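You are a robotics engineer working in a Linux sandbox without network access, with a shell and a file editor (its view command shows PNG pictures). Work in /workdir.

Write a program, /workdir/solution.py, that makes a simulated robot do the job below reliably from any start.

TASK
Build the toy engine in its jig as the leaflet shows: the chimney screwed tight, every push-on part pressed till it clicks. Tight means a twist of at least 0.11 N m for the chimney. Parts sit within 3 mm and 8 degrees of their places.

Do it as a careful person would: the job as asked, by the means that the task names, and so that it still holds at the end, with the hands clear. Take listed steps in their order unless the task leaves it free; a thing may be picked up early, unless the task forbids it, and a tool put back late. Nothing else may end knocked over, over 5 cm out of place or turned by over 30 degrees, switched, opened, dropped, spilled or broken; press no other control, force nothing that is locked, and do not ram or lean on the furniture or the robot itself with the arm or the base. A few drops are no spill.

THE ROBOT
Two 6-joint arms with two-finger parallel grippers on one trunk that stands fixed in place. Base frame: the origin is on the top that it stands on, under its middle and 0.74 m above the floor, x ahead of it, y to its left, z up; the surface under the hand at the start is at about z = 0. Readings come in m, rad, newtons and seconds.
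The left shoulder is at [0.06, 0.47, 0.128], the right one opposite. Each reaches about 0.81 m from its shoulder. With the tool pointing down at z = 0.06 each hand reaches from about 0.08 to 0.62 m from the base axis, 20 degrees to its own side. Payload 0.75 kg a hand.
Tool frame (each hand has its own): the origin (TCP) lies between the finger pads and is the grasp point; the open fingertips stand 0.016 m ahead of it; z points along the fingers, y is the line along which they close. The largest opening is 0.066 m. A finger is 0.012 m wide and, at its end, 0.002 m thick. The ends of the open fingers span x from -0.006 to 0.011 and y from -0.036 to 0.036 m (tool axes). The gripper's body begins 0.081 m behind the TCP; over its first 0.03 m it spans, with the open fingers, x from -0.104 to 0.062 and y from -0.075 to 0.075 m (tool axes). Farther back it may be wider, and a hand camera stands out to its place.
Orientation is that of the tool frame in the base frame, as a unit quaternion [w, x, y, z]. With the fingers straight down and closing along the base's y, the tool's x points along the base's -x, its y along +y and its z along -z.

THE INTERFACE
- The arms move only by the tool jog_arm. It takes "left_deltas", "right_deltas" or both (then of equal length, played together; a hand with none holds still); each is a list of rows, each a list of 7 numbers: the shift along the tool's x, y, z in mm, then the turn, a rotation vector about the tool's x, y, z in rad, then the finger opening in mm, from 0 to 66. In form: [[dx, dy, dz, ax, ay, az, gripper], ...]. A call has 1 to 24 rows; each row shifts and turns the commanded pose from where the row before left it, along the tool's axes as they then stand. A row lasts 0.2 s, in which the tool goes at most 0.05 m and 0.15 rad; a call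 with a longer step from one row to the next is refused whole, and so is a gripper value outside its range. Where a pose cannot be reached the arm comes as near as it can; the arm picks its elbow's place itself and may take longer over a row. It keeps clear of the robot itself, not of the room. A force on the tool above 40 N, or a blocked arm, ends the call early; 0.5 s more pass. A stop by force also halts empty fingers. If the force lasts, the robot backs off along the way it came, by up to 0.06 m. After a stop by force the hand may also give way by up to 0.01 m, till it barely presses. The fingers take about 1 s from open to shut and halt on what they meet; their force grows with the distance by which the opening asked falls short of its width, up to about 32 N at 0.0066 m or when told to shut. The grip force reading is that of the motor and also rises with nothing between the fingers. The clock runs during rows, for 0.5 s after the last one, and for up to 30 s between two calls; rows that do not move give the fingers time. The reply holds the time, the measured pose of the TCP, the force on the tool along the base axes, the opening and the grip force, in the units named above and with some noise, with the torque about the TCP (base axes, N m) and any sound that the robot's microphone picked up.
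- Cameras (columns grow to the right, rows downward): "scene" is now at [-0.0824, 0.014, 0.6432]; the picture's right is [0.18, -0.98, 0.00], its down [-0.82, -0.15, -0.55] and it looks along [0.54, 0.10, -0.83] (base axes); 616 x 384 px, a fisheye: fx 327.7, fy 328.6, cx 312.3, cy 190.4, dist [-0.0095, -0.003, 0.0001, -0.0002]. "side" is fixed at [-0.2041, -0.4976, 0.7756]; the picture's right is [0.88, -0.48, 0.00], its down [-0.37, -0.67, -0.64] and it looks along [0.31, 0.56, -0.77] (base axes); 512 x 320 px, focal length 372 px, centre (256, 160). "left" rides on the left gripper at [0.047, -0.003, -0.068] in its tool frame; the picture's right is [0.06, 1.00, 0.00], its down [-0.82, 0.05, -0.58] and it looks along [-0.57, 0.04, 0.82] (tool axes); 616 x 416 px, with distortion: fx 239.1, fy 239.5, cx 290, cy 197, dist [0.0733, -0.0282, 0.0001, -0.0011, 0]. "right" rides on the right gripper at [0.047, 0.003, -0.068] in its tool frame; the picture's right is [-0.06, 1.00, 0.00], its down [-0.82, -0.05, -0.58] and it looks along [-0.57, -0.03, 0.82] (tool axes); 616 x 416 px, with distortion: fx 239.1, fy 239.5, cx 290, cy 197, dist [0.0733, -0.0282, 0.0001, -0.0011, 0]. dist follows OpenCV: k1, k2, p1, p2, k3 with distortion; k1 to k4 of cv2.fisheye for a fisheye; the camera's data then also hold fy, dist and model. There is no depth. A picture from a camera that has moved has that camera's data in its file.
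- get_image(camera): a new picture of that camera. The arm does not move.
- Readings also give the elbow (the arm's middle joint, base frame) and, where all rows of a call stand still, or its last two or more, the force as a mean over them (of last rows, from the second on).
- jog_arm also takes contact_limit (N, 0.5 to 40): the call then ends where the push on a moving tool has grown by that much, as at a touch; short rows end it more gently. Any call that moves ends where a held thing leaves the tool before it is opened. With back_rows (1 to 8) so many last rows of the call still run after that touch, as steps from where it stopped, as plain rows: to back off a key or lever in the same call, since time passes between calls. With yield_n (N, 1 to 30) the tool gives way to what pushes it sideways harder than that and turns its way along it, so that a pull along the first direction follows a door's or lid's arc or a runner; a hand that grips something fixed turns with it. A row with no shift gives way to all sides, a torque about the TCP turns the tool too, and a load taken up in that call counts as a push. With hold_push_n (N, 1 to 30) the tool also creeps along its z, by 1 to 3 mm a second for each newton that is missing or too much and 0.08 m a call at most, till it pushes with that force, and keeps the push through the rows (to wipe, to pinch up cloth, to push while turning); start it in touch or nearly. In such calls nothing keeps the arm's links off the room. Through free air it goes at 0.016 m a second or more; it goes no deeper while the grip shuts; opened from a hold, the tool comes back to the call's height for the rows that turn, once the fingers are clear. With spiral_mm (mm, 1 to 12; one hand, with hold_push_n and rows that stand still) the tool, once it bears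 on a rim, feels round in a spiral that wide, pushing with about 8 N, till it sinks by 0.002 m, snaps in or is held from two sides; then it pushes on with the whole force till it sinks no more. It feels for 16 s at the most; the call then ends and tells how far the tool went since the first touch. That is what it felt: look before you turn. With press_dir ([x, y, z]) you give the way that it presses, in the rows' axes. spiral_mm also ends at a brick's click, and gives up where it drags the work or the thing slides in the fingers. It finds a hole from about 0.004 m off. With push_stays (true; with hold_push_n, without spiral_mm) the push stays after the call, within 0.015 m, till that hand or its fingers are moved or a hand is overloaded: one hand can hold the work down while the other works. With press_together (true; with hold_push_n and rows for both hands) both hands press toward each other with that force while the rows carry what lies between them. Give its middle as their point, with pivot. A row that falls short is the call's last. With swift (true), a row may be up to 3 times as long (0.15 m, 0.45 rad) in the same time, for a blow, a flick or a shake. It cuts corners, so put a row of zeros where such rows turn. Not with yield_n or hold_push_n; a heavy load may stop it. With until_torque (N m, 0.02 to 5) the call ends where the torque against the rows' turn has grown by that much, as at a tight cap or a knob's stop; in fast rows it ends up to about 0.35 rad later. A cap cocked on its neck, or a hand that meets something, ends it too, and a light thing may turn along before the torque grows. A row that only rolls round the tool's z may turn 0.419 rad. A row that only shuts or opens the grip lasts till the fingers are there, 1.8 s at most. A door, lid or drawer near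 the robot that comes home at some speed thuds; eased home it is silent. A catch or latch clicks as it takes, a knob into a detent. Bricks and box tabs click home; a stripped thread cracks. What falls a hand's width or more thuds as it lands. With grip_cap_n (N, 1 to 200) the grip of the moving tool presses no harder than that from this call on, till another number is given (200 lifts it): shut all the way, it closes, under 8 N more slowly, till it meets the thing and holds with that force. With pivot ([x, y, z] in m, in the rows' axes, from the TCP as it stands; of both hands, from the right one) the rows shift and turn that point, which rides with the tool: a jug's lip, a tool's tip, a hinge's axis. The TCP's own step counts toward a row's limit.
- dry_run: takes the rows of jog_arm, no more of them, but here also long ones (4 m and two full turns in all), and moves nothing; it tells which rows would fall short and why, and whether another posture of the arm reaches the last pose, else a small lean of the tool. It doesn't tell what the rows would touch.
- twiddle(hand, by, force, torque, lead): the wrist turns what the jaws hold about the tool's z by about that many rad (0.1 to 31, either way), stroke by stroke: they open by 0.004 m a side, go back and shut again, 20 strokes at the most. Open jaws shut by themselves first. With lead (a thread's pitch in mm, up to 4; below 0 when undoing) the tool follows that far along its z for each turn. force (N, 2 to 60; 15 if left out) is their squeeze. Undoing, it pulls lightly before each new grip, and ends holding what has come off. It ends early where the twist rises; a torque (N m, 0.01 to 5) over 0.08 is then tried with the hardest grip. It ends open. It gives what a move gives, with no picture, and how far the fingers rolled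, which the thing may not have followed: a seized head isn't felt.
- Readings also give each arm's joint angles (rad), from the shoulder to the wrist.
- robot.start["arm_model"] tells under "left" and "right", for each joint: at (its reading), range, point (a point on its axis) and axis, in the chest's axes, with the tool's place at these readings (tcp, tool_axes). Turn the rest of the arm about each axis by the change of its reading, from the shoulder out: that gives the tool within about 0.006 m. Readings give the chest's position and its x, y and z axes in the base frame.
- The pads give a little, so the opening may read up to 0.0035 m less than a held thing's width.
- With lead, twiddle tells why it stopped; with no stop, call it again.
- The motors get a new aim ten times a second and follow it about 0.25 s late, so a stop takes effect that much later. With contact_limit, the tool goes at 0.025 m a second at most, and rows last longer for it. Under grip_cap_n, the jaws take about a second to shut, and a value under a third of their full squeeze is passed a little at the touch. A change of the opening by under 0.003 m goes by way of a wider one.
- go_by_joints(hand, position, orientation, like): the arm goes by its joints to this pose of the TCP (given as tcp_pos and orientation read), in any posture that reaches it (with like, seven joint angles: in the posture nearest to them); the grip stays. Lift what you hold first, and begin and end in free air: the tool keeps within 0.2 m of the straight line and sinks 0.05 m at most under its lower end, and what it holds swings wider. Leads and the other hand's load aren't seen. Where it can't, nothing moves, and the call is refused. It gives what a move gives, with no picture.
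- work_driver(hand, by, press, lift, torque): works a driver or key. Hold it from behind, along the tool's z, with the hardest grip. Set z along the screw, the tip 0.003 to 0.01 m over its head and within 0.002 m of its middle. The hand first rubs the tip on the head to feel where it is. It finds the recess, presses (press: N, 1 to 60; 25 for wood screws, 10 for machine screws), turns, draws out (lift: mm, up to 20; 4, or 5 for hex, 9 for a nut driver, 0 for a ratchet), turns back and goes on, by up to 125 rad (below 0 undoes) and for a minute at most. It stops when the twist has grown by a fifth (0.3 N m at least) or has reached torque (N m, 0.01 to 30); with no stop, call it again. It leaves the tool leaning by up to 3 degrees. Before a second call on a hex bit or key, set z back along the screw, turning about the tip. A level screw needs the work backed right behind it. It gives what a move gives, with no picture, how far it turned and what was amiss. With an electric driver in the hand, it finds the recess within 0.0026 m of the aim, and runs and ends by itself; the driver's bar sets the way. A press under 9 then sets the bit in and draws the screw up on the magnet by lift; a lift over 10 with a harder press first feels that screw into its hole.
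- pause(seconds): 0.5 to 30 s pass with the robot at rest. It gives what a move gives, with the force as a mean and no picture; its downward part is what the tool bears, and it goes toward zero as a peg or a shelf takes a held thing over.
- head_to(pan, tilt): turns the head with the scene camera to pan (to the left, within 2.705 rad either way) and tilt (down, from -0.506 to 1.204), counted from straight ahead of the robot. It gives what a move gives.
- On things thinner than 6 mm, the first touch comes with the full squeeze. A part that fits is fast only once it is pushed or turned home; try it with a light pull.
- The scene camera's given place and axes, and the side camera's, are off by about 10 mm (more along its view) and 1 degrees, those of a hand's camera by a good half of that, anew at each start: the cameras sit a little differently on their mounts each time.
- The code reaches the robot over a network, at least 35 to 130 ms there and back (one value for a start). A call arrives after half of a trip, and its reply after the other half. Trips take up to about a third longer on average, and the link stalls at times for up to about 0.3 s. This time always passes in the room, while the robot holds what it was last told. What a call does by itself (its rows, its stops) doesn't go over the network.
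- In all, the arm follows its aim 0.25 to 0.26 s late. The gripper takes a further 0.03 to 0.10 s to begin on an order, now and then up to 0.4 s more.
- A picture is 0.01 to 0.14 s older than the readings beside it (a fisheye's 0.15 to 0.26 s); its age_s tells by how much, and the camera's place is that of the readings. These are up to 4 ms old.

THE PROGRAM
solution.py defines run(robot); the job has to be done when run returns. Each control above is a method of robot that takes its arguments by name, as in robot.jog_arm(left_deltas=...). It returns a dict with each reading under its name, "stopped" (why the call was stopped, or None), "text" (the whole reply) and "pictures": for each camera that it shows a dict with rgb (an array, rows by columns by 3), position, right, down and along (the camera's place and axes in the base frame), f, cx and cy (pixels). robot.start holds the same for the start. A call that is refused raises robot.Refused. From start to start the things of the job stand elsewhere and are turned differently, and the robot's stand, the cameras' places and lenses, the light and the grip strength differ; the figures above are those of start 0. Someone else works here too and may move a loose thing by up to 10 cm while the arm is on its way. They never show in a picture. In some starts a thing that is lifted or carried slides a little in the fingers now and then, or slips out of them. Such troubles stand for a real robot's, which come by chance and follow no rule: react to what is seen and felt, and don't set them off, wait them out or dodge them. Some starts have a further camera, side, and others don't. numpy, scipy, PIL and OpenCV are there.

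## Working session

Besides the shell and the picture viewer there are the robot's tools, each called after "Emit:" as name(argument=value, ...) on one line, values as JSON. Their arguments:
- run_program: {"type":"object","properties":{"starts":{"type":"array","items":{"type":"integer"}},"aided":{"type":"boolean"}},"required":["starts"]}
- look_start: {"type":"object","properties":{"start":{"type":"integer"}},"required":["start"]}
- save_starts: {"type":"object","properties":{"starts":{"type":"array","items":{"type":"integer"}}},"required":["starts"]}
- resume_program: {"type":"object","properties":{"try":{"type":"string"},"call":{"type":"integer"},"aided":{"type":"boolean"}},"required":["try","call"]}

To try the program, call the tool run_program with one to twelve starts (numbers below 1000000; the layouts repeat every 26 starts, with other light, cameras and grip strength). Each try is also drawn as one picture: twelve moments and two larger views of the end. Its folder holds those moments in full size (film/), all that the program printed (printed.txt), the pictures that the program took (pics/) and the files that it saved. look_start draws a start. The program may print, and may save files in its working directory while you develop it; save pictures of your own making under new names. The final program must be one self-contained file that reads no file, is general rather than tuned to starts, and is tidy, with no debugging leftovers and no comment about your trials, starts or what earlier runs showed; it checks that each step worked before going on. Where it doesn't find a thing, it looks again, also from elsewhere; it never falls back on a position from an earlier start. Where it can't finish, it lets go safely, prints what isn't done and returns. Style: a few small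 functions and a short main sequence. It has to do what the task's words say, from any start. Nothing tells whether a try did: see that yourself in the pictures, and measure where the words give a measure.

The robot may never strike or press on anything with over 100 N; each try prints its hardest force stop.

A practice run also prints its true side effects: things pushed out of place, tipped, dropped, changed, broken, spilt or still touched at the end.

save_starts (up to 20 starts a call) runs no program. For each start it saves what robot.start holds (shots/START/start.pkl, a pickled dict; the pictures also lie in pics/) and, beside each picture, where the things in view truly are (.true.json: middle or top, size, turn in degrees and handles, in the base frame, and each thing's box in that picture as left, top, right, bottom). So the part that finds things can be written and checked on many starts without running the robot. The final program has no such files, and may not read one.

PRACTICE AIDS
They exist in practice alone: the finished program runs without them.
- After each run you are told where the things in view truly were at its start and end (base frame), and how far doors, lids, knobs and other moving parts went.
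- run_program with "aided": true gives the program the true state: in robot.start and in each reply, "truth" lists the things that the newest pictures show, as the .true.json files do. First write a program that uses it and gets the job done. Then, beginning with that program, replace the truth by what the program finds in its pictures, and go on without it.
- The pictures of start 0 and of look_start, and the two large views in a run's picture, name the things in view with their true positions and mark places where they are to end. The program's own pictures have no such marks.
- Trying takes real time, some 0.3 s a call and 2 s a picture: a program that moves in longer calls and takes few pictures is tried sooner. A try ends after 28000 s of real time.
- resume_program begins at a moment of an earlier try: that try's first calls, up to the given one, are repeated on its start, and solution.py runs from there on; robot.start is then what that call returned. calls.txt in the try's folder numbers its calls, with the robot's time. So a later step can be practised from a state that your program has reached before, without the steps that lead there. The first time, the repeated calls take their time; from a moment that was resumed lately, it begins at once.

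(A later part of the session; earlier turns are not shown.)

```bash
cd /workdir && cat src/h_main.py && cat src/f_bench.py
```

```text
def get_clear(bench, arm, part):
    """After a trouble: rises, and stands the part aside if it is still in the hand."""
    if arm.held is None or arm.gap < 5:
        bench.lose(part, bench.loose.get(part, flat(*(arm.tool @ PAD)[:2, 3]) @ rests(part.name)[0]))
        return let_go(arm)
    arm.go(raised(arm.tool, 30), pace=5, free=False)
    with suppress(Trouble):
        see_held(bench, arm, arm.look(), 2)
    put_aside(bench, arm, part)


def clear_away(bench, arm):
    """Sets down what the hand still holds, on a free spot or else where it is, and parks the hand."""
    if arm.held is not None:
        with suppress(Trouble):
            get_clear(bench, arm, bench.todo[0])
    if arm.held is not None:
        with suppress(Trouble):
            arm.send(arm.route([raised(arm.tool, 18 - arm.tool[2, 3])], 4) or [], contact_limit=6)
            let_go(arm)
    with suppress(Trouble):
        bench.park(arm)


def take(bench, arm, part):
    """Picks the part up, first righting or shifting it where it lies awkwardly."""
    for _ in range(4):
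        if pick(bench, arm, part):
            return
        put_aside(bench, arm, part)
    raise Trouble('it lies awkwardly')


def landed(bench, arm, part):
    """Whether a part that was lost over its seat has come to sit there."""
    seat = bench.engine @ seat_of(part)
    return (part not in bench.loose and norm(gap(bench.fallen[part], seat)[:2]) < 40
            and bench.visit(arm, [raised(seat @ final_tool(part, lean), 55) for lean in part.leans])
            and sits(bench, arm, part, 2.5 * (part.name == 'chimney')))


def fasten(bench, arm, part, clicked):
    """Screws or presses the part that is in its place, and checks it by its click or its looks."""
    if part.name == 'chimney':
        screw_down(bench, arm, part)
    if arm.opening == 0:
        let_go(arm)
    if part.name == 'roof' and not clicked():
        press_lightly(bench, arm, part)
    elif part.clicks and not clicked():
        press_again(bench, arm, part, part.leans[0])
    if not (clicked() if part.clicks else sits(bench, arm, part)):
        bench.loose[part] = bench.engine @ seat_of(part)
        raise Trouble('it does not sit right')


def put_on(bench, part):
    """Does one step of the leaflet with the arm on that end of the jig, beginning again after a trouble."""
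    def clicked():
        return part.clicks and arm.snaps > snaps

    arm = bench.work_with(front=part in BODY)
    snaps = arm.snaps
    for attempt in range(8):
        try:
            if attempt and not clicked():
                get_clear(bench, arm, part)
            if not (attempt and (clicked() or landed(bench, arm, part))):
                take(bench, arm, part)
                line_up(bench, arm, part)
                insert(bench, arm, part)
            return fasten(bench, arm, part, clicked)
        except Trouble as trouble:
            print(f'{part.name}: {trouble}')
            say('TROUBLE', part.name, trouble, six(arm.tool), arm.gap)
    raise Trouble(f'the {part.name} could not be put on')


def mend(bench):
    """After a pop: presses the parts that carry others once more, from behind and so under the roof's eaves."""
    for part, lean in ((BODY[6]._replace(hold=(-13, 8)), -40), (BODY[0]._replace(hold=(-10, 11)), 0)):
        if bench.loose_joints() > 0 and all(part.name != other.name for other in bench.todo):
            with suppress(Trouble):
                press_again(bench, bench.work_with(front=False), part, lean)


def get_ready(bench):
    """Finds the jig and what stands round it, and calibrates both arms on the jig."""
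    bench.find_jig()
    bench.find_fixtures()
    first_guess, sightings = bench.jig, []
    for arm in bench.arms:
        learn_arm(bench, arm, first_guess, sightings)
        bench.park(arm)
    bench.find_table()
    bench.find_fixtures()
    bench.survey()


def run(robot):
    bench = Bench(robot)
    try:
        get_ready(bench)
        for part in list(bench.todo):
            checkpoint(bench)
            put_on(bench, part)
            bench.built += alone(part.name, seat_of(part))
            bench.todo.remove(part)
            mend(bench)
        print('A push-on part has come loose.' if bench.loose_joints() > 0 else 'The engine is built.')
    except Trouble as trouble:
        print(f'Stopped: {trouble}. Not put on:', ', '.join(part.name for part in bench.todo))
    for arm in bench.arms:
        clear_away(bench, arm)


# ---------------------------------------------------------------- the work place

HAND = np.vstack([Shape([solid], 14).points for solid in (
    box(DARK, (-24, 24), (-75, 75), (-111, -81)), box(DARK, (-112, -20), (-22, 22), (-150, -95)),
    box(DARK, (20, 62), (-14, 14), (-90, -60)), box(DARK, (-40, 40), (-40, 40), (-230, -111)))])
FINGER = Shape([(DARK, np.vstack([box(DARK, (-4, 8.5), (0, 2), [16])[1], box(DARK, (-19, 25), (0, 30), [-40])[1]]))], 5).points
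PARKING = ((290, 440, 140), (240, 440, 140), (330, 400, 160), (300, 300, 200))
HEAD_TURNS = ((0, 1.2), (0.8, 1.1), (-0.8, 1.1), (0, 0.8), (2, 1.2), (-2, 1.2))


def seat_of(part):
    return flat(part.seat[0], 0, part.seat[1])


def centre_of(part, T):
    return carry(T, middle_of(part.name))


@cache
def looks(name, rest):
    return Looks(alone(name, rests(name)[rest]))


class Bench:
    """The robot, and what it knows of the things round it."""

    def __init__(self, robot):
        self.robot, self.arms = robot, [Arm(robot, 'left'), Arm(robot, 'right')]
        self.jig = self.engine = self.table = None
        self.todo, self.loose, self.fallen, self.built = WORKS + BODY, {}, {}, []
        self.fixtures = alone('post') + [(SHAPES['shoulder'], flat(*arm.pivots[0, :2])) for arm in self.arms]

    def others(self, but=None):
        """All things that stand about, as (shape, pose) pairs."""
        loose = [(SHAPES[part.name], T) for part, T in self.loose.items() if part != but]
        return self.fixtures + loose + placed(self.built, self.engine)

    def lose(self, part, where):
        """Notes that a part, last at this pose, may now lie anyhow."""
        self.loose.pop(part, None)
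        self.fallen[part] = where

    def room(self, arm, poses, opening, but=None):
        """How near the hand, with what it holds, comes to anything at each of these poses."""
        points = [HAND, FINGER + (0, opening / 2, 0), FINGER * (1, -1, 1) - (0, opening / 2, 0)]
        if arm.held is not None and but is None:
            load = SHAPES[self.todo[0].name].points
            for swing in (-0.2, 0.2):
                points.append(carry(turned(PAD, swing * Y) @ inv(PAD) @ arm.held, load[::len(load) // 120 + 1]))
        points = np.array([carry(T, np.vstack(points)) for T in poses])
        return np.minimum(clearance(points, self.others(but)).min(1), points[:, :len(HAND), 2].min(1) + 2)

    def plan(self, arm, target, then=()):
        """The way up, across and down to a pose that keeps clearest of everything and allows what comes then."""
        start, ways = arm.tool, []
        spin = (arm.heading(target) - arm.heading(start)) / 2 * Z
        for height in (0, 75, 95, 120, 150, 190, 240):
            first, last = (raised(T, max(height - T[2, 3], 0)) for T in (start, target))
            half = gap(turned(first, spin), turned(last, -spin)) / 2
            middle = pose(half[:3]) @ turned(turned(first, spin), half[3:])
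            away = unit((middle[:3, 3] - arm.pivots[0]) * (1, 1, 0))
            for aside in (0 * X, half[:3] * (1, -1, 0), half[:3] * (-1, 1, 0), 60 * X, -60 * X, 50 * away, 110 * away):
                way = [first, pose(aside) @ middle, last, target]
                poses = [T for a, b in zip([start, *way], way) for T in between(a, b, 15, 0.12)]
                strain = arm.strain(poses)[2:].sum() / 4
                if strain < np.inf:
                    crowding = np.maximum(22 - self.room(arm, poses, max(arm.opening, arm.gap)), 0)
                    ways.append((-len(poses) - strain - (crowding ** 2).sum() / 8, way))
        return next((way for _, way in best_first(ways)[:6] if arm.allows([*way, *then])), None)

    def travel(self, arm, target):
        way = self.plan(arm, target)
        if way is None:
            raise Trouble('no clear way')
        say('way', [T[:3, 3].round() for T in way])
        arm.go(*way)

    def visit(self, arm, targets):
        """Goes to the first of these poses that is free and can be reached; tells whether there was one."""
        for target in targets:
            way = self.room(arm, [target], 66)[0] > 15 and self.plan(arm, target)
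            if way:
                arm.go(*way)
                return True
        return False

    def park(self, arm):
        """Takes the hand out of the way, and out of the view of the head's camera."""
        targets = [flat(x, y * arm.outward, z, -90 * DEG * arm.outward) @ FINGERS_DOWN for x, y, z in PARKING]
        if self.jig is None and norm(gap(arm.tool, targets[0])[:3]) > 40:
            arm.go(flat(240, arm.tool[1, 3], 200) @ FINGERS_DOWN, targets[0])
        if min(norm(gap(arm.tool, target)[:3]) for target in targets) > 40:
            self.visit(arm, targets)

    def work_with(self, front):
        """Gives the arm on that end of the jig, and parks the other."""
        idle, arm = sorted(self.arms, key=lambda arm: (arm.pivots[0] @ self.jig[:3, 0]) * (1 if front else -1))
        self.park(idle)
        self.engine = raised(self.jig, BED)
        return arm

    def loose_joints(self):
        """How many of the push-on parts that are on have not clicked, or have popped since."""
        return sum(part.clicks for part in WORKS + BODY if part not in self.todo) - sum(arm.snaps - arm.pops for arm in self.arms)

    def head_views(self):
        """Pictures from the head in one direction after another, set right by the jig once that is known."""
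        for pan, tilt in HEAD_TURNS:
            for arm in self.arms:
                self.park(arm)
            self.robot.head_to(pan=pan, tilt=tilt)
            view = View(self.robot.get_image(camera='scene')['pictures']['scene'])
            if self.jig is not None:
                group = alone('jig') + placed(self.built, flat(0, 0, BED))
                fit = Fit(view, group, inv(view.pose) @ self.jig, doubt_at(self.jig, view.pose, (10, 10, 15), 1))
                say('anchor', fit.quality, six(inv(view.pose) @ self.jig @ inv(fit.pose)))
                view.pose = self.jig @ inv(fit.pose) if fit.quality > 0.35 else view.pose
            yield view

    def find(self, group, least, bias=0.08):
        """Where a large thing stands, and the picture that shows it; None if no picture does."""
        for view in self.head_views():
            middle, heading = (np.zeros(3), 0) if self.jig is None else (self.jig[:3, 3], yaw_of(self.jig))
            for score, T in Looks(group).find([view], middle, 520, heading, bias)[:1]:
                say('large', score, six(T))
                if score > least:
                    return T, view
        return None, None

    def find_jig(self):
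        """The jig's front is the end with the red arrow."""
        T, view = self.find(alone('jig'), 0.25)
        if T is None:
            raise Trouble('the jig is not to be seen')
        arrow = np.array([[(end * x, y, 5.4) for x in (98, 101, 104) for y in (-3, 0, 3)] for end in (1, -1)])
        redness = sample(view.tints, view.project(carry(inv(view.pose) @ T, arrow)))[..., 0].max(1)
        say('arrow', redness)
        self.jig = T @ flat(0, 0, 0, np.pi * redness.argmax())

    def find_table(self):
        """The table's outline, which also tells how far the elbows may stick out."""
        view = next(self.head_views())
        grid = np.stack(np.meshgrid(np.arange(-700, 700, 10), np.arange(-900, 900, 10), [0]), -1)[:, :, 0]
        points = carry(inv(view.pose), grid)
        table = (sample(view.like(TABLE), view.project(points)) > 0.3) & view.shows(points)
        table = grid[cv2.morphologyEx(table.astype(np.uint8), cv2.MORPH_OPEN, np.ones((3, 3))) > 0, :2]
        self.table = ConvexHull(table).equations
        for arm in self.arms:
            arm.elbow_room = np.percentile(arm.outward * (table[:, 1] - arm.pivots[0, 1]), 99.7) - 85
            say('elbow room', arm.elbow_room)

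    def find_fixtures(self):
        """The leaflet on its stand, and the rack with the wheelsets."""
        self.fixtures = self.fixtures[:3] + alone('jig', self.jig)
        leaflet, _ = self.find(alone('leaflet'), 0.2, bias=1)
        rack, _ = self.find(alone('rack') + [(SHAPES[part.name], flat(x, 0, RACK)) for part, x in SLOTS.items()], 0.1)
        if leaflet is not None:
            self.fixtures += alone('leaflet', leaflet)
        if rack is not None:
            rack = rack @ flat(0, 0, 0, np.pi * (rack[:2, 0] @ self.jig[:2, 0] < 0))
            self.fixtures += alone('rack', rack)
            self.loose = {part: rack @ flat(x, 0, RACK) for part, x in SLOTS.items()}

    def margin(self, points):
        """How far inside the table's edge the outermost of these points lies."""
        return -(np.atleast_2d(points)[:, :2] @ self.table[:, :2].T + self.table[:, 2]).max()

    def spot(self, views, part, middle, radius):
        """Where a part may lie, as (score, pose) pairs: upright, unless it has fallen; askew only if two views show it."""
        found, others = [], self.others(part)
        for view in views:
            view.expect(others)
        for i, rest in enumerate(rests(part.name)[:None if part in self.fallen else 1]):
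            for score, T in looks(part.name, i).find(views, middle, radius, yaw_of(self.jig), count=6 // len(views), askew=len(views) > 1):
                centre = centre_of(part, T @ rest)[None]
                if self.margin(centre) > -20 and clearance(centre, others)[0] > (0 if part in self.fallen else 6):
                    found.append((score * (0.88 if i else 1), T @ rest))
        return best_first(found)

    def survey(self):
        """Finds the parts on the table, the large ones first, looking round till all are found."""
        for view in self.head_views():
            for part in sorted(set(self.todo) - set(self.loose), key=lambda part: (-size_of(part.name), part)):
                for score, T in self.spot([view], part, self.jig[:3, 3], 520)[:1]:
                    say('survey', part.name, score, six(T))
                    if score > 0.1:
                        self.loose[part] = T
            if len(self.loose) == len(self.todo):
                return


# ---------------------------------------------------------------- finding a part that was moved or fell

def hand_views(bench, arm, point, distance, most):
    """Pictures of a point from different sides, as far as the hand can go there."""
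    views, arm.opening = [], 66
    for pitch, roll in ((0, 0), (0, 26), (26, 0), (-22, 10), (22, 32), (0, -22)):
        if len(views) < most and bench.visit(arm, [viewpoint(arm, point, distance, yaw, pitch, roll) for yaw in (0, 30, -30, 60)]):
            views.append(arm.look())
    return views


def explain(bench, views, part, where):
    """(score, pose) pairs for the part, the best first: just where it was thought to lie, or anywhere near."""
    found, rest = bench.spot(views, part, centre_of(part, where), 110), rests(part.name)
    twin, i = max(product(where @ twins(part.name), range(len(rest))), key=lambda pair: pair[0][2, :3] @ rest[pair[1]][2, :3])
    score, T = looks(part.name, i).judge(views, twin @ inv(rest[i]), askew=len(views) > 1)
    say('explain', score, [(round(score, 2), six(inv(where) @ T).round()) for score, T in found[:3]])
    return best_first([(score * (1.1 if len(views) == 1 else 0.85), T @ rest[i]), *found])


def leads(bench, arm, part, last):
    """Poses at which a lost part may be: where it was last, then what wide pictures show, the nearer the likelier."""
    yield last
    tried = [centre_of(part, last)]
    wide = (view for point in [tried[0] * (1, 1, 0), *[carry(bench.jig, (x, y, 0)) for x in (-230, 230, 0) for y in (-80, 120)]]
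            for view in hand_views(bench, arm, point, 280, 1))
    for view in chain(islice(wide, 1), bench.head_views(), wide):
        found, before = bench.spot([view], part, tried[0], 480), len(tried)
        for score, T in best_first((score / (1 + norm(gap(last, T)[:2]) / 400), T) for score, T in found):
            if score > 0.05 and len(tried) < before + 2 and norm((centre_of(part, T) - tried)[:, :2]).min() > 25:
                say('lead', score, six(T))
                tried.append(centre_of(part, T))
                yield T


def search_for(bench, arm, part):
    """Checks one lead after another from close by, asking less of the pictures the longer it takes."""
    found = []
    for count, where in enumerate(leads(bench, arm, part, bench.fallen.setdefault(part, bench.jig))):
        views = hand_views(bench, arm, centre_of(part, where), 140 + size_of(part.name), 2)
        found = best_first(found + explain(bench, views, part, where)) if views else found
        if found and found[0][0] > 0.24 * 0.85 ** count:
            break
    if not found or found[0][0] < 0.08:
        raise Trouble('it is not to be seen')
    say('FOUND', part.name, found[0][0], six(found[0][1]))
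    bench.loose[part] = found[0][1]
```

```bash
cd /workdir && cat src/a_geometry.py && cat src/b_parts.py
```

```text
from collections import defaultdict, namedtuple
from contextlib import suppress
from functools import cache
from itertools import chain, islice, product

import cv2
import numpy as np
from scipy.ndimage import distance_transform_edt
from scipy.spatial import ConvexHull
from scipy.spatial.transform import Rotation

DEG = np.pi / 180
X, Y, Z = np.eye(3)


class Trouble(Exception):
    """A step did not work."""


# ---------------------------------------------------------------- poses (4 x 4, mm and rad)

def pose(shift=(0, 0, 0), turn=(0, 0, 0)):
    T = np.eye(4)
    T[:3, :3] = cv2.Rodrigues(np.array(turn, float))[0]
    T[:3, 3] = shift
    return T


def flat(x, y, z=0.0, yaw=0.0):
    return pose((x, y, z), (0, 0, yaw))


def raised(T, height):
    return flat(0, 0, height) @ T


def framed(metres, x, y, z):
    """The pose of a frame that the robot gives by its origin and axes."""
    return pose(np.array(metres) * 1000, Rotation.from_matrix(np.c_[x, y, z]).as_rotvec())


def step(six):
    return pose(six[:3], six[3:])


def unstep(T):
    return np.r_[T[:3, 3], Rotation.from_matrix(T[:3, :3]).as_rotvec()]


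def inv(T):
    return np.linalg.inv(T)


def gap(A, B):
    """The shift and turn, along the outer axes, that take pose A to pose B."""
    return np.r_[B[:3, 3] - A[:3, 3], Rotation.from_matrix(B[:3, :3] @ A[:3, :3].T).as_rotvec()]


def between(A, B, mm, rad):
    """Evenly spaced poses on the straight way from A to B, no farther apart than this."""
    way = gap(A, B)
    count = int(np.ceil(max(norm(way[:3]) / mm, norm(way[3:]) / rad, 1e-9)))
    return [pose(share * way[:3]) @ turned(A, share * way[3:]) for share in np.arange(1, count + 1) / count]


def carry(T, points):
    return np.asarray(points) @ T[:3, :3].T + T[:3, 3]


def yaw_of(T):
    return np.arctan2(T[1, 0], T[0, 0])


def tilt_of(T):
    return np.arccos(np.clip(T[2, 2], -1, 1))


def turned(T, turn):
    """The pose turned about its own origin, by a rotation vector along the outer axes."""
    return pose(T[:3, 3], turn) @ pose(-T[:3, 3]) @ T


def norm(v):
    return np.linalg.norm(v, axis=-1)


def unit(v):
    return v / (norm(v)[..., None] + 1e-12)


def best_first(pairs):
    return sorted(pairs, key=lambda pair: -pair[0])


def adjoint(T):
    """Takes a small step in the frame T to the same step in the frame that T is given in."""
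    R = T[:3, :3]
    return np.block([[R, np.cross(T[:3, 3], R.T).T], [np.zeros((3, 3)), R]])


def spread(mm, degrees):
    """Covariance of a small step with these deviations along and about the three axes."""
    return np.diag(np.r_[np.broadcast_to(mm, 3), np.broadcast_to(degrees, 3) * DEG] ** 2)


# ---------------------------------------------------------------- shapes: unions of convex solids

def box(colour, x, y, z):
    return colour, np.array([(a, b, c) for a in x for b in y for c in z], float)


def prism(colour, axis, outline, ends):
    """A convex outline in the other two axes, drawn out along the given one."""
    return colour, np.array([np.insert(np.array(p, float), axis, e) for e in ends for p in outline])


def lathe(colour, axis, middle, *rings, sides=32):
    """A convex solid of revolution from rings given as (radius, place along the axis)."""
    turn = np.arange(sides) * 2 * np.pi / sides
    circle = np.c_[np.cos(turn), np.sin(turn)]
    return colour, np.vstack([np.insert(middle + r * circle, axis, at, axis=1) for r, at in rings])


def mirrored(axis, *solids):
    flip = 1 - 2 * np.eye(3)[axis]
    return [*solids, *[(colour, points * flip) for colour, points in solids]]


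class Shape:
    """Convex solids, with sample points along the edges that may show in a picture."""

    def __init__(self, solids, pitch=1.5):
        self.pieces, self.solids, rows, first = solids, [], [], 0
        for colour, points in solids:
            hull = ConvexHull(points)
            middle = (points.min(0) + points.max(0)) / 2
            planes = np.unique(hull.equations.round(5), axis=0)
            self.solids.append((colour, planes, middle, norm(points - middle).max()))
            for i, (corners, beside) in enumerate(zip(hull.simplices, hull.neighbors)):
                for k, j in enumerate(beside):
                    faces = hull.equations[[i, j], :3]
                    if j > i and faces[0] @ faces[1] < 0.9999:
                        a, b = corners[k - 1], corners[k - 2]
                        count = max(1, round(norm(points[a] - points[b]) / pitch))
                        rows += [(first + a, first + b, (n + 0.5) / count, *faces.ravel()) for n in range(count)]
            first += len(points)
        rows = np.array(rows)
        self.corners = np.vstack([points for _, points in solids])
        self.ends, self.share = rows[:, :2].astype(int), rows[:, 2:3]
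        a, b = self.corners[self.ends.T]
        self.points, self.along = a + self.share * (b - a), unit(b - a)
        self.faces = rows[:, 3:].reshape(-1, 2, 3)
        self.sharp = (self.faces[:, 0] * self.faces[:, 1]).sum(1) < np.cos(33 * DEG)

    def facing(self, eye):
        """Indices of the samples on creases that face the eye, or on the outline seen from it."""
        front = (np.einsum('nfk,nk->nf', self.faces, eye - self.points) > 0).sum(1)
        return np.flatnonzero((front == 1) | ((front == 2) & self.sharp))


def cast(things, rays):
    """Range, colour and normal of what each ray from the camera meets first among (shape, pose) things."""
    reach, colours, normals = np.full(len(rays), 1e4), np.zeros((len(rays), 3)), np.zeros((len(rays), 3))
    for shape, T in things:
        eye, local = inv(T)[:3, 3], rays @ T[:3, :3]
        for colour, planes, middle, radius in shape.solids:
            near = np.flatnonzero(norm(middle - eye) ** 2 - np.maximum(local @ (middle - eye), 0) ** 2 < radius ** 2)
            if len(near):
                slope = local[near] @ planes[:, :3].T
                t = -(planes[:, :3] @ eye + planes[:, 3]) / np.where(slope == 0, 1e-12, slope)
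                entries = np.where(slope < 0, t, -1e9)
                entry = entries.max(1)
                hit = (entry > 0) & (entry < np.where(slope >= 0, t, 1e9).min(1)) & (entry < reach[near])
                reach[near[hit]], colours[near[hit]] = entry[hit], colour
                normals[near[hit]] = planes[entries[hit].argmax(1), :3] @ T[:3, :3].T
    return reach, colours, normals


def clearance(points, things, far=30.0):
    """How far each point lies outside all (shape, pose) things, up to far."""
    least = np.full(points.shape[:-1], far)
    for shape, T in things:
        local = carry(inv(T), points)
        near = ((local > shape.corners.min(0) - far) & (local < shape.corners.max(0) + far)).all(-1)
        for _, planes, _, _ in shape.solids if near.any() else ():
            least[near] = np.minimum(least[near], (local[near] @ planes[:, :3].T + planes[:, 3]).max(1))
    return least


# ---------------------------------------------------------------- the things (x to the engine's front, z up)

TABLE, WOOD, WHITE, STEEL = (105, 138, 168), (222, 200, 135), (235, 232, 230), (145, 145, 145)
GREY, BLACK, DARK, SHADED = (115, 115, 115), (55, 55, 58), (30, 30, 30), (100, 80, 20)
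RED, GREEN, BLUE, YELLOW, BRASS = (215, 55, 55), (55, 145, 70), (35, 70, 150), (235, 190, 50), (190, 150, 50)


def bevelled(colour, x, y, z, bevel):
    """A box with all its edges cut off."""
    corners = box(colour, x, y, z)[1]
    inward = bevel * np.sign(corners.mean(0) - corners)
    return colour, np.vstack([corners + inward * (1 - axis) for axis in np.eye(3)])


def hole(colour, radius):
    """How a hole in a part's underside looks."""
    return lathe(colour, 2, (0, 0), (radius, -0.02), (radius, 1), sides=16)


def jig():
    def wall(inner, outer):
        return [(inner, 5.3), (outer, 5.3), (outer, 30.7), (inner + 1.9, 30.7), (inner, 27.1)]
    return [box(WOOD, (-109.7, 109.7), (-41.7, 41.7), (0, 5.3)), box(WOOD, (-85.6, 85.6), (-18.7, 18.7), (5.3, 21.4)),
            prism(RED, 2, [(96.5, -9.1), (96.5, 9.1), (107.7, 0)], (5.3, 5.4)),
            prism(WOOD, 1, wall(85.6, 94), (-27, 27)), *mirrored(1, prism(WOOD, 1, wall(85.6, 94) * np.array([-1, 1]), (5, 27))),
            *mirrored(0, *mirrored(1, prism(WOOD, 0, wall(20.6, 27), (72, 85.6)),
                                   lathe(STEEL, 2, (101.9, 34), (3.6, 5.3), (3.6, 5.9), sides=16)))]


def rack():
    return [box(WOOD, (-84.7, 84.7), (-33.8, 33.8), (0, 4.2)),
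            *mirrored(0, lathe(STEEL, 2, (77.9, 0), (3.6, 4.2), (3.6, 5), sides=16))]


def chassis():
    ends = [-82.6, *[axle + side for axle in (-40, 4, 48) for side in (-2.5, 2.5)], 82.6]
    flanks = [prism(GREY, 1, [(a, 5), (b, 5), (b, 14.9), (b - 2.6 * (b < 82), 19.9), (a + 2.6 * (a > -82), 19.9), (a, 14.9)],
                    (17.6, 20)) for a, b in zip(ends[::2], ends[1::2])]
    return [box(GREY, (-85, 82.6), (-20, 20), (0, 2.4)), box(GREY, (-85, -82.6), (-20, 20), (2.4, 19.9)),
            box(RED, (82.6, 85), (-20, 20), (0, 19.9)), box(GREY, (-98, -95), (-3, 3), (4.8, 10.8)),
            box(GREY, (-80, -54), (-10, 10), (2.4, 8.3)), box(GREY, (-53.5, -51.8), (-9, 9), (2.4, 12.5)),
            box(GREY, (-82.5, -80.6), (-9, 9), (2.4, 15.9)), box(GREY, (-25.4, -23.7), (-6.5, 6.5), (2.4, 23)),
            box(RED, (30.3, 31.7), (-6.5, 6.5), (22, 23)), box(BLACK, (30.3, 31.7), (-6.5, 6.5), (2.4, 22)),
            box(BRASS, (28.4, 30.3), (-3.5, 3.5), (13.9, 20.5)),
            *[box(GREY, x, (-7.5, 7.5), (2.4, 10.8)) for x in ((-18.6, -12.2), (18.1, 24.5))],
            *[box(GREY, x, (-10.5, 10.5), (2.4, 12.3)) for x in ((52.3, 53.8), (77.6, 79.1))],
            *mirrored(1, *flanks, box(GREY, (-82.6, 82.6), (17.6, 20), (2.4, 5)),
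                      box(GREY, (-80, -74.5), (10.6, 12.6), (2.4, 17.5)), box(GREY, (56.7, 74.7), (11.9, 13.4), (2.4, 12.3)),
                      *[box(GREY, x, (7.6, 9.8), (2.4, 19.6)) for x in ((-18.6, -12.2), (18.1, 24.5))])]


def wheelset(colour):
    return [lathe(STEEL, 1, (0, 0), (2, -21.3), (2, 21.3), sides=12),
            *mirrored(1, lathe(colour, 1, (0, 0), (17.3, 22.5), (17.3, 28.4)), lathe(colour, 1, (0, 0), (18.9, 21.3), (18.9, 22.5)))]


def motor():
    outline = [(a * y, 7.5 + b * z) for y, z in ((9.6, 2.3), (6.5, 7.4)) for a in (-1, 1) for b in (-1, 1)]
    return [prism(RED, 0, outline, (-23, -18.8)), prism(STEEL, 0, outline, (-18.8, 1.6)),
            lathe(WHITE, 0, (0, 7.5), (2.6, 9.5), (2.6, 24), sides=16), *mirrored(1, box(BRASS, (-23, -20), (2.5, 4.7), (14, 15)))]


def footplate():
    def pad(back, front, half):
        return RED, np.vstack([box(RED, (back + d, front - d), (d - half, half - d), [z])[1] for z, d in ((16.6, 0), (21.9, 1.4))])
    return [box(RED, (-84.8, 84.8), (-28.9, 28.9), (14.6, 16.6)), *mirrored(1, box(RED, (-84.8, 84.8), (17.8, 20), (4.5, 14.6))),
            *mirrored(0, *mirrored(1, box(RED, (77, 82), (14, 17), (0, 4.5)))),
            pad(-81.2, -64.1, 19.8), pad(-54.7, -23.1, 21.7), lathe(RED, 2, (55.8, 0), (3.2, 16.6), (3.2, 58), sides=16),
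            lathe(STEEL, 2, (55.8, 0), (2.9, 58), (2.9, 68.5), sides=16),
            lathe(RED, 2, (-2, 0), (2.4, 16.6), (2.4, 23.8), sides=16), lathe(RED, 2, (78.3, 0), (2.1, 16.6), (2.1, 21.7), sides=16)]


def boiler():
    return [lathe(GREEN, 0, (0, 22.8), (18, -44), (18, 17.5)), lathe(BLACK, 0, (0, 22.8), (18, 17.5), (18, 43.3)),
            box(GREEN, (-44, 43), (-11.7, 11.7), (0, 10.3)),
            *[lathe(BRASS, 0, (0, 22.8), (18.2, x - 1), (18.2, x + 1)) for x in (-39.1, -20.2, 8.7)],
            lathe(GREEN, 2, (-7.2, 0), (9.5, 30), (9.5, 41.8)), lathe(GREEN, 2, (-7.2, 0), (2.7, 41.8), (2.7, 48.7), sides=16),
            lathe(BLACK, 2, (28.7, 0), (9.8, 30), (9.8, 41.8)), lathe(DARK, 2, (28.7, 0), (3.7, 41), (3.7, 41.82), sides=16),
            lathe(GREY, 0, (0, 22.8), (13.5, 43), (13.5, 44))]


def cab():
    return [*[wall for z in ((0, 22.7), (37, 43.8)) for wall in (*mirrored(0, box(BLUE, (16.6, 19), (-25, 25), z)),
                                                                 *mirrored(1, box(BLUE, (-16.6, 16.6), (22.6, 25), z)))],
            *mirrored(0, *mirrored(1, box(BLUE, (16.6, 19), (17.1, 25), (22.7, 37)), box(BLUE, (12.1, 16.6), (22.6, 25), (22.7, 37))))]


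def roof():
    arch = [(27.5 * s, 14.3 - 5.7 * s * s) for s in np.linspace(-1, 1, 11)]
    return [prism(WHITE, 0, [(-27.5, 6.3), (27.5, 6.3), *arch], (-20.5, 20.5)), box(WHITE, (-15, 15), (-20.5, 20.5), (0, 6.3))]


def post():
    pole = np.vstack([lathe(GREY, 2, (x, 0), (24, z), sides=16)[1] for x, z in ((0, 90), (-80, 420))])
    return [lathe(GREY, 2, (0, 0), (54, 0), (54, 50), sides=16), lathe(GREY, 2, (0, 0), (32, 50), (32, 100), sides=16), (GREY, pole)]


def finger():
    tip, root = box(DARK, (-2.8, 7.3), (0.1, 1.3), [16])[1], box(DARK, (-12.4, 18.3), (0.1, 26), [-40])[1]
    return [(DARK, np.vstack([tip, root])), box(DARK, (-14, 19), (0, 60), (-65, -38))]


SHAPES = {name: Shape(solids) for name, solids in {
    'jig': jig(), 'rack': rack(), 'chassis': chassis(), 'motor': motor(), 'footplate': footplate(), 'boiler': boiler(),
    'cab': cab(), 'roof': roof(), 'wheelset': wheelset(RED),
    'geared wheelset': [*wheelset(BLACK), lathe(WHITE, 1, (0, 0), (5.1, -2.9), (5.1, 2.9), sides=16)],
    'weight': [bevelled(STEEL, (-11, 11), (-11, 11), (0, 22), 1)],
    'cell': [lathe(GREEN, 0, (0, 7), (7, -25), (7, 13)), lathe(STEEL, 0, (0, 7), (7, 13), (7, 23.8))],
    'chimney': [lathe(BLACK, 2, (0, 0), (9.3, 0), (9.3, 2), (7.6, 4)), lathe(BLACK, 2, (0, 0), (7.6, 4), (7.6, 15)), hole(DARK, 3),
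                lathe(BLACK, 2, (0, 0), (7.6, 15), (11.5, 22), (11.5, 28.9)), lathe(DARK, 2, (0, 0), (8, 28), (8, 28.92))],
    'dome': [lathe(YELLOW, 2, (0, 0), (9.4, 0), (9.4, 10.8), (8, 14.9), (5, 17.2), (0.5, 18)), hole(SHADED, 3.1)],
    'headlamp': [bevelled(WHITE, (-5.5, 5.5), (-7, 7), (0, 18), 0.8), lathe(YELLOW, 0, (0, 11.2), (4.3, 5.2), (4.3, 6.3), sides=16),
                 hole(STEEL, 2.5)],
    'bunker': [*mirrored(0, box(YELLOW, (9.1, 11.4), (-23, 23), (0, 23.7))), box(DARK, (-9.1, 9.1), (-20.6, 20.6), (16, 21.2)),
               *mirrored(1, box(YELLOW, (-9.1, 9.1), (20.6, 23), (0, 23.7)))],
    'leaflet': [prism(WHITE, 0, [(-96.5, 0), (37.5, 265), (96.5, 0)], (-210, 210))],
    'post': post(),
    'shoulder': [lathe(DARK, 2, (0, 0), (88, 0), (80, 115), (65, 180), sides=16), lathe(DARK, 2, (0, 0), (113, 0), (113, 4), sides=16)],
    'finger': finger(), 'other finger': mirrored(1, *finger())[2:]}.items()}


def alone(name, T=np.eye(4)):
    return [(SHAPES[name], T)]


def placed(group, T):
    return [(shape, T @ inside) for shape, inside in group]


def fingers(gap_mm):
    return alone('finger', flat(0, gap_mm / 2)) + alone('other finger', flat(0, -gap_mm / 2))


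# The leaflet's steps. seat: the part's place (x, z) in the chassis; hold: where the fingertips lie on it (x, z);
# entry: how high over its seat it may first touch; hover: how high it is lined up;
# leans: by how many degrees the hand may lean to the front as it puts the part on, the best first.
Part = namedtuple('Part', 'name seat hold width entry hover leans clicks', defaults=(False,))
BED, DECK, RACK = 21.4, 32, 26
WORKS = [Part('chassis', (0, 0), (-6, 4), 40, 10, 25, (0, 10, 20, 28, -10)),
         Part('geared wheelset', (-40, 7.7), (0, -10), 57, 31, 46, (0,)),
         Part('wheelset', (4, 7.7), (0, -10), 57, 31, 46, (0,)),
         Part('wheelset', (48, 7.7), (0, -10), 57, 31, 46, (0,)),
         Part('motor', (-56.5, 8.3), (-9, 4.5), 19.5, 10, 28, (0, 12)),
         Part('weight', (65.7, 2.4), (0, 13), 22, 11, 34, (0, -12)),
         Part('cell', (2.8, 10.8), (0, 3.5), 14, 13, 28, (0, 10, 18), True)]
BODY = [Part('footplate', (0, DECK - 16.6), (-18, 11), 58, 7, 22, (0, 10, 20, -8), True),
        Part('boiler', (27.1, DECK), (21, 15), 36, 53, 64, (0, 10)),
        Part('chimney', (55.8, DECK + 41.8), (0, 8), 20, 11, 24, (0,)),
        Part('dome', (19.9, DECK + 41.8), (0, 2.5), 19, 8, 22, (0,), True),
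        Part('headlamp', (78.3, DECK), (2, 3), 14, 7, 30, (20,), True),
        Part('bunker', (-72.6, DECK), (0, 6), 46, 7, 22, (12, 20), True),
        Part('cab', (-38.9, DECK), (0, 20), 50, 7, 50, (6, 16), True),
        Part('roof', (-38.9, DECK + 38.4), (0, 3.5), 55, 7, 22, (6, 16), True)]
SLOTS = dict(zip(WORKS[1:4], (0, -52, 52)))


def middle_of(name):
    corners = SHAPES[name].corners
    return (corners.min(0) + corners.max(0)) / 2


def size_of(name):
    return norm(SHAPES[name].corners - middle_of(name)).max()


@cache
def twins(name):
    """The turns that bring a part onto itself."""
    spin = np.arange(0, 360, 6)[:, None] * DEG
    turns = {'cell': spin * X, 'chimney': spin * Z, 'dome': spin * Z,
             'weight': Rotation.create_group('O').as_rotvec()}.get(name, spin[::60] * Z)
    if 'wheelset' in name:
        turns = np.vstack([spin * Y, np.pi * (np.cos(spin / 2) * X + np.sin(spin / 2) * Z)])
    if name in ('bunker', 'cab', 'roof'):
        turns = spin[::30] * Z
    return np.array([pose(middle_of(name), turn) @ pose(-middle_of(name)) for turn in turns])


@cache
def rests(name):
    """The poses in which a part can lie on the table at the origin, the upright one first."""
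    ups = {'chassis': [Y, -Y, -Z], 'geared wheelset': [Y], 'wheelset': [Y], 'motor': [-Z, X, Y + 0.3 * Z, -Y + 0.3 * Z],
           'footplate': [Y - Z / 2, -Y - Z / 2, X / 3 - Z], 'boiler': [X, -X, *[side * Y + z * Z for side in (1, -1) for z in (-0.6, 0.3)]],
           'chimney': [Y + Z / 10, -Z], 'dome': [Y, -Z], 'headlamp': [X, -X, Y, -Y, -Z], 'bunker': [X, Y, -Z],
           'cab': [X, Y, -Z], 'roof': [-Z]}.get(name, [])
    turns = [pose(turn=Rotation.align_vectors([Z], [up])[0].as_rotvec()) for up in [Z, *ups]]
    return [pose(-carry(T, middle_of(name)) * (1, 1, 0) - carry(T, SHAPES[name].corners)[:, 2].min() * Z) @ T for T in turns]
```

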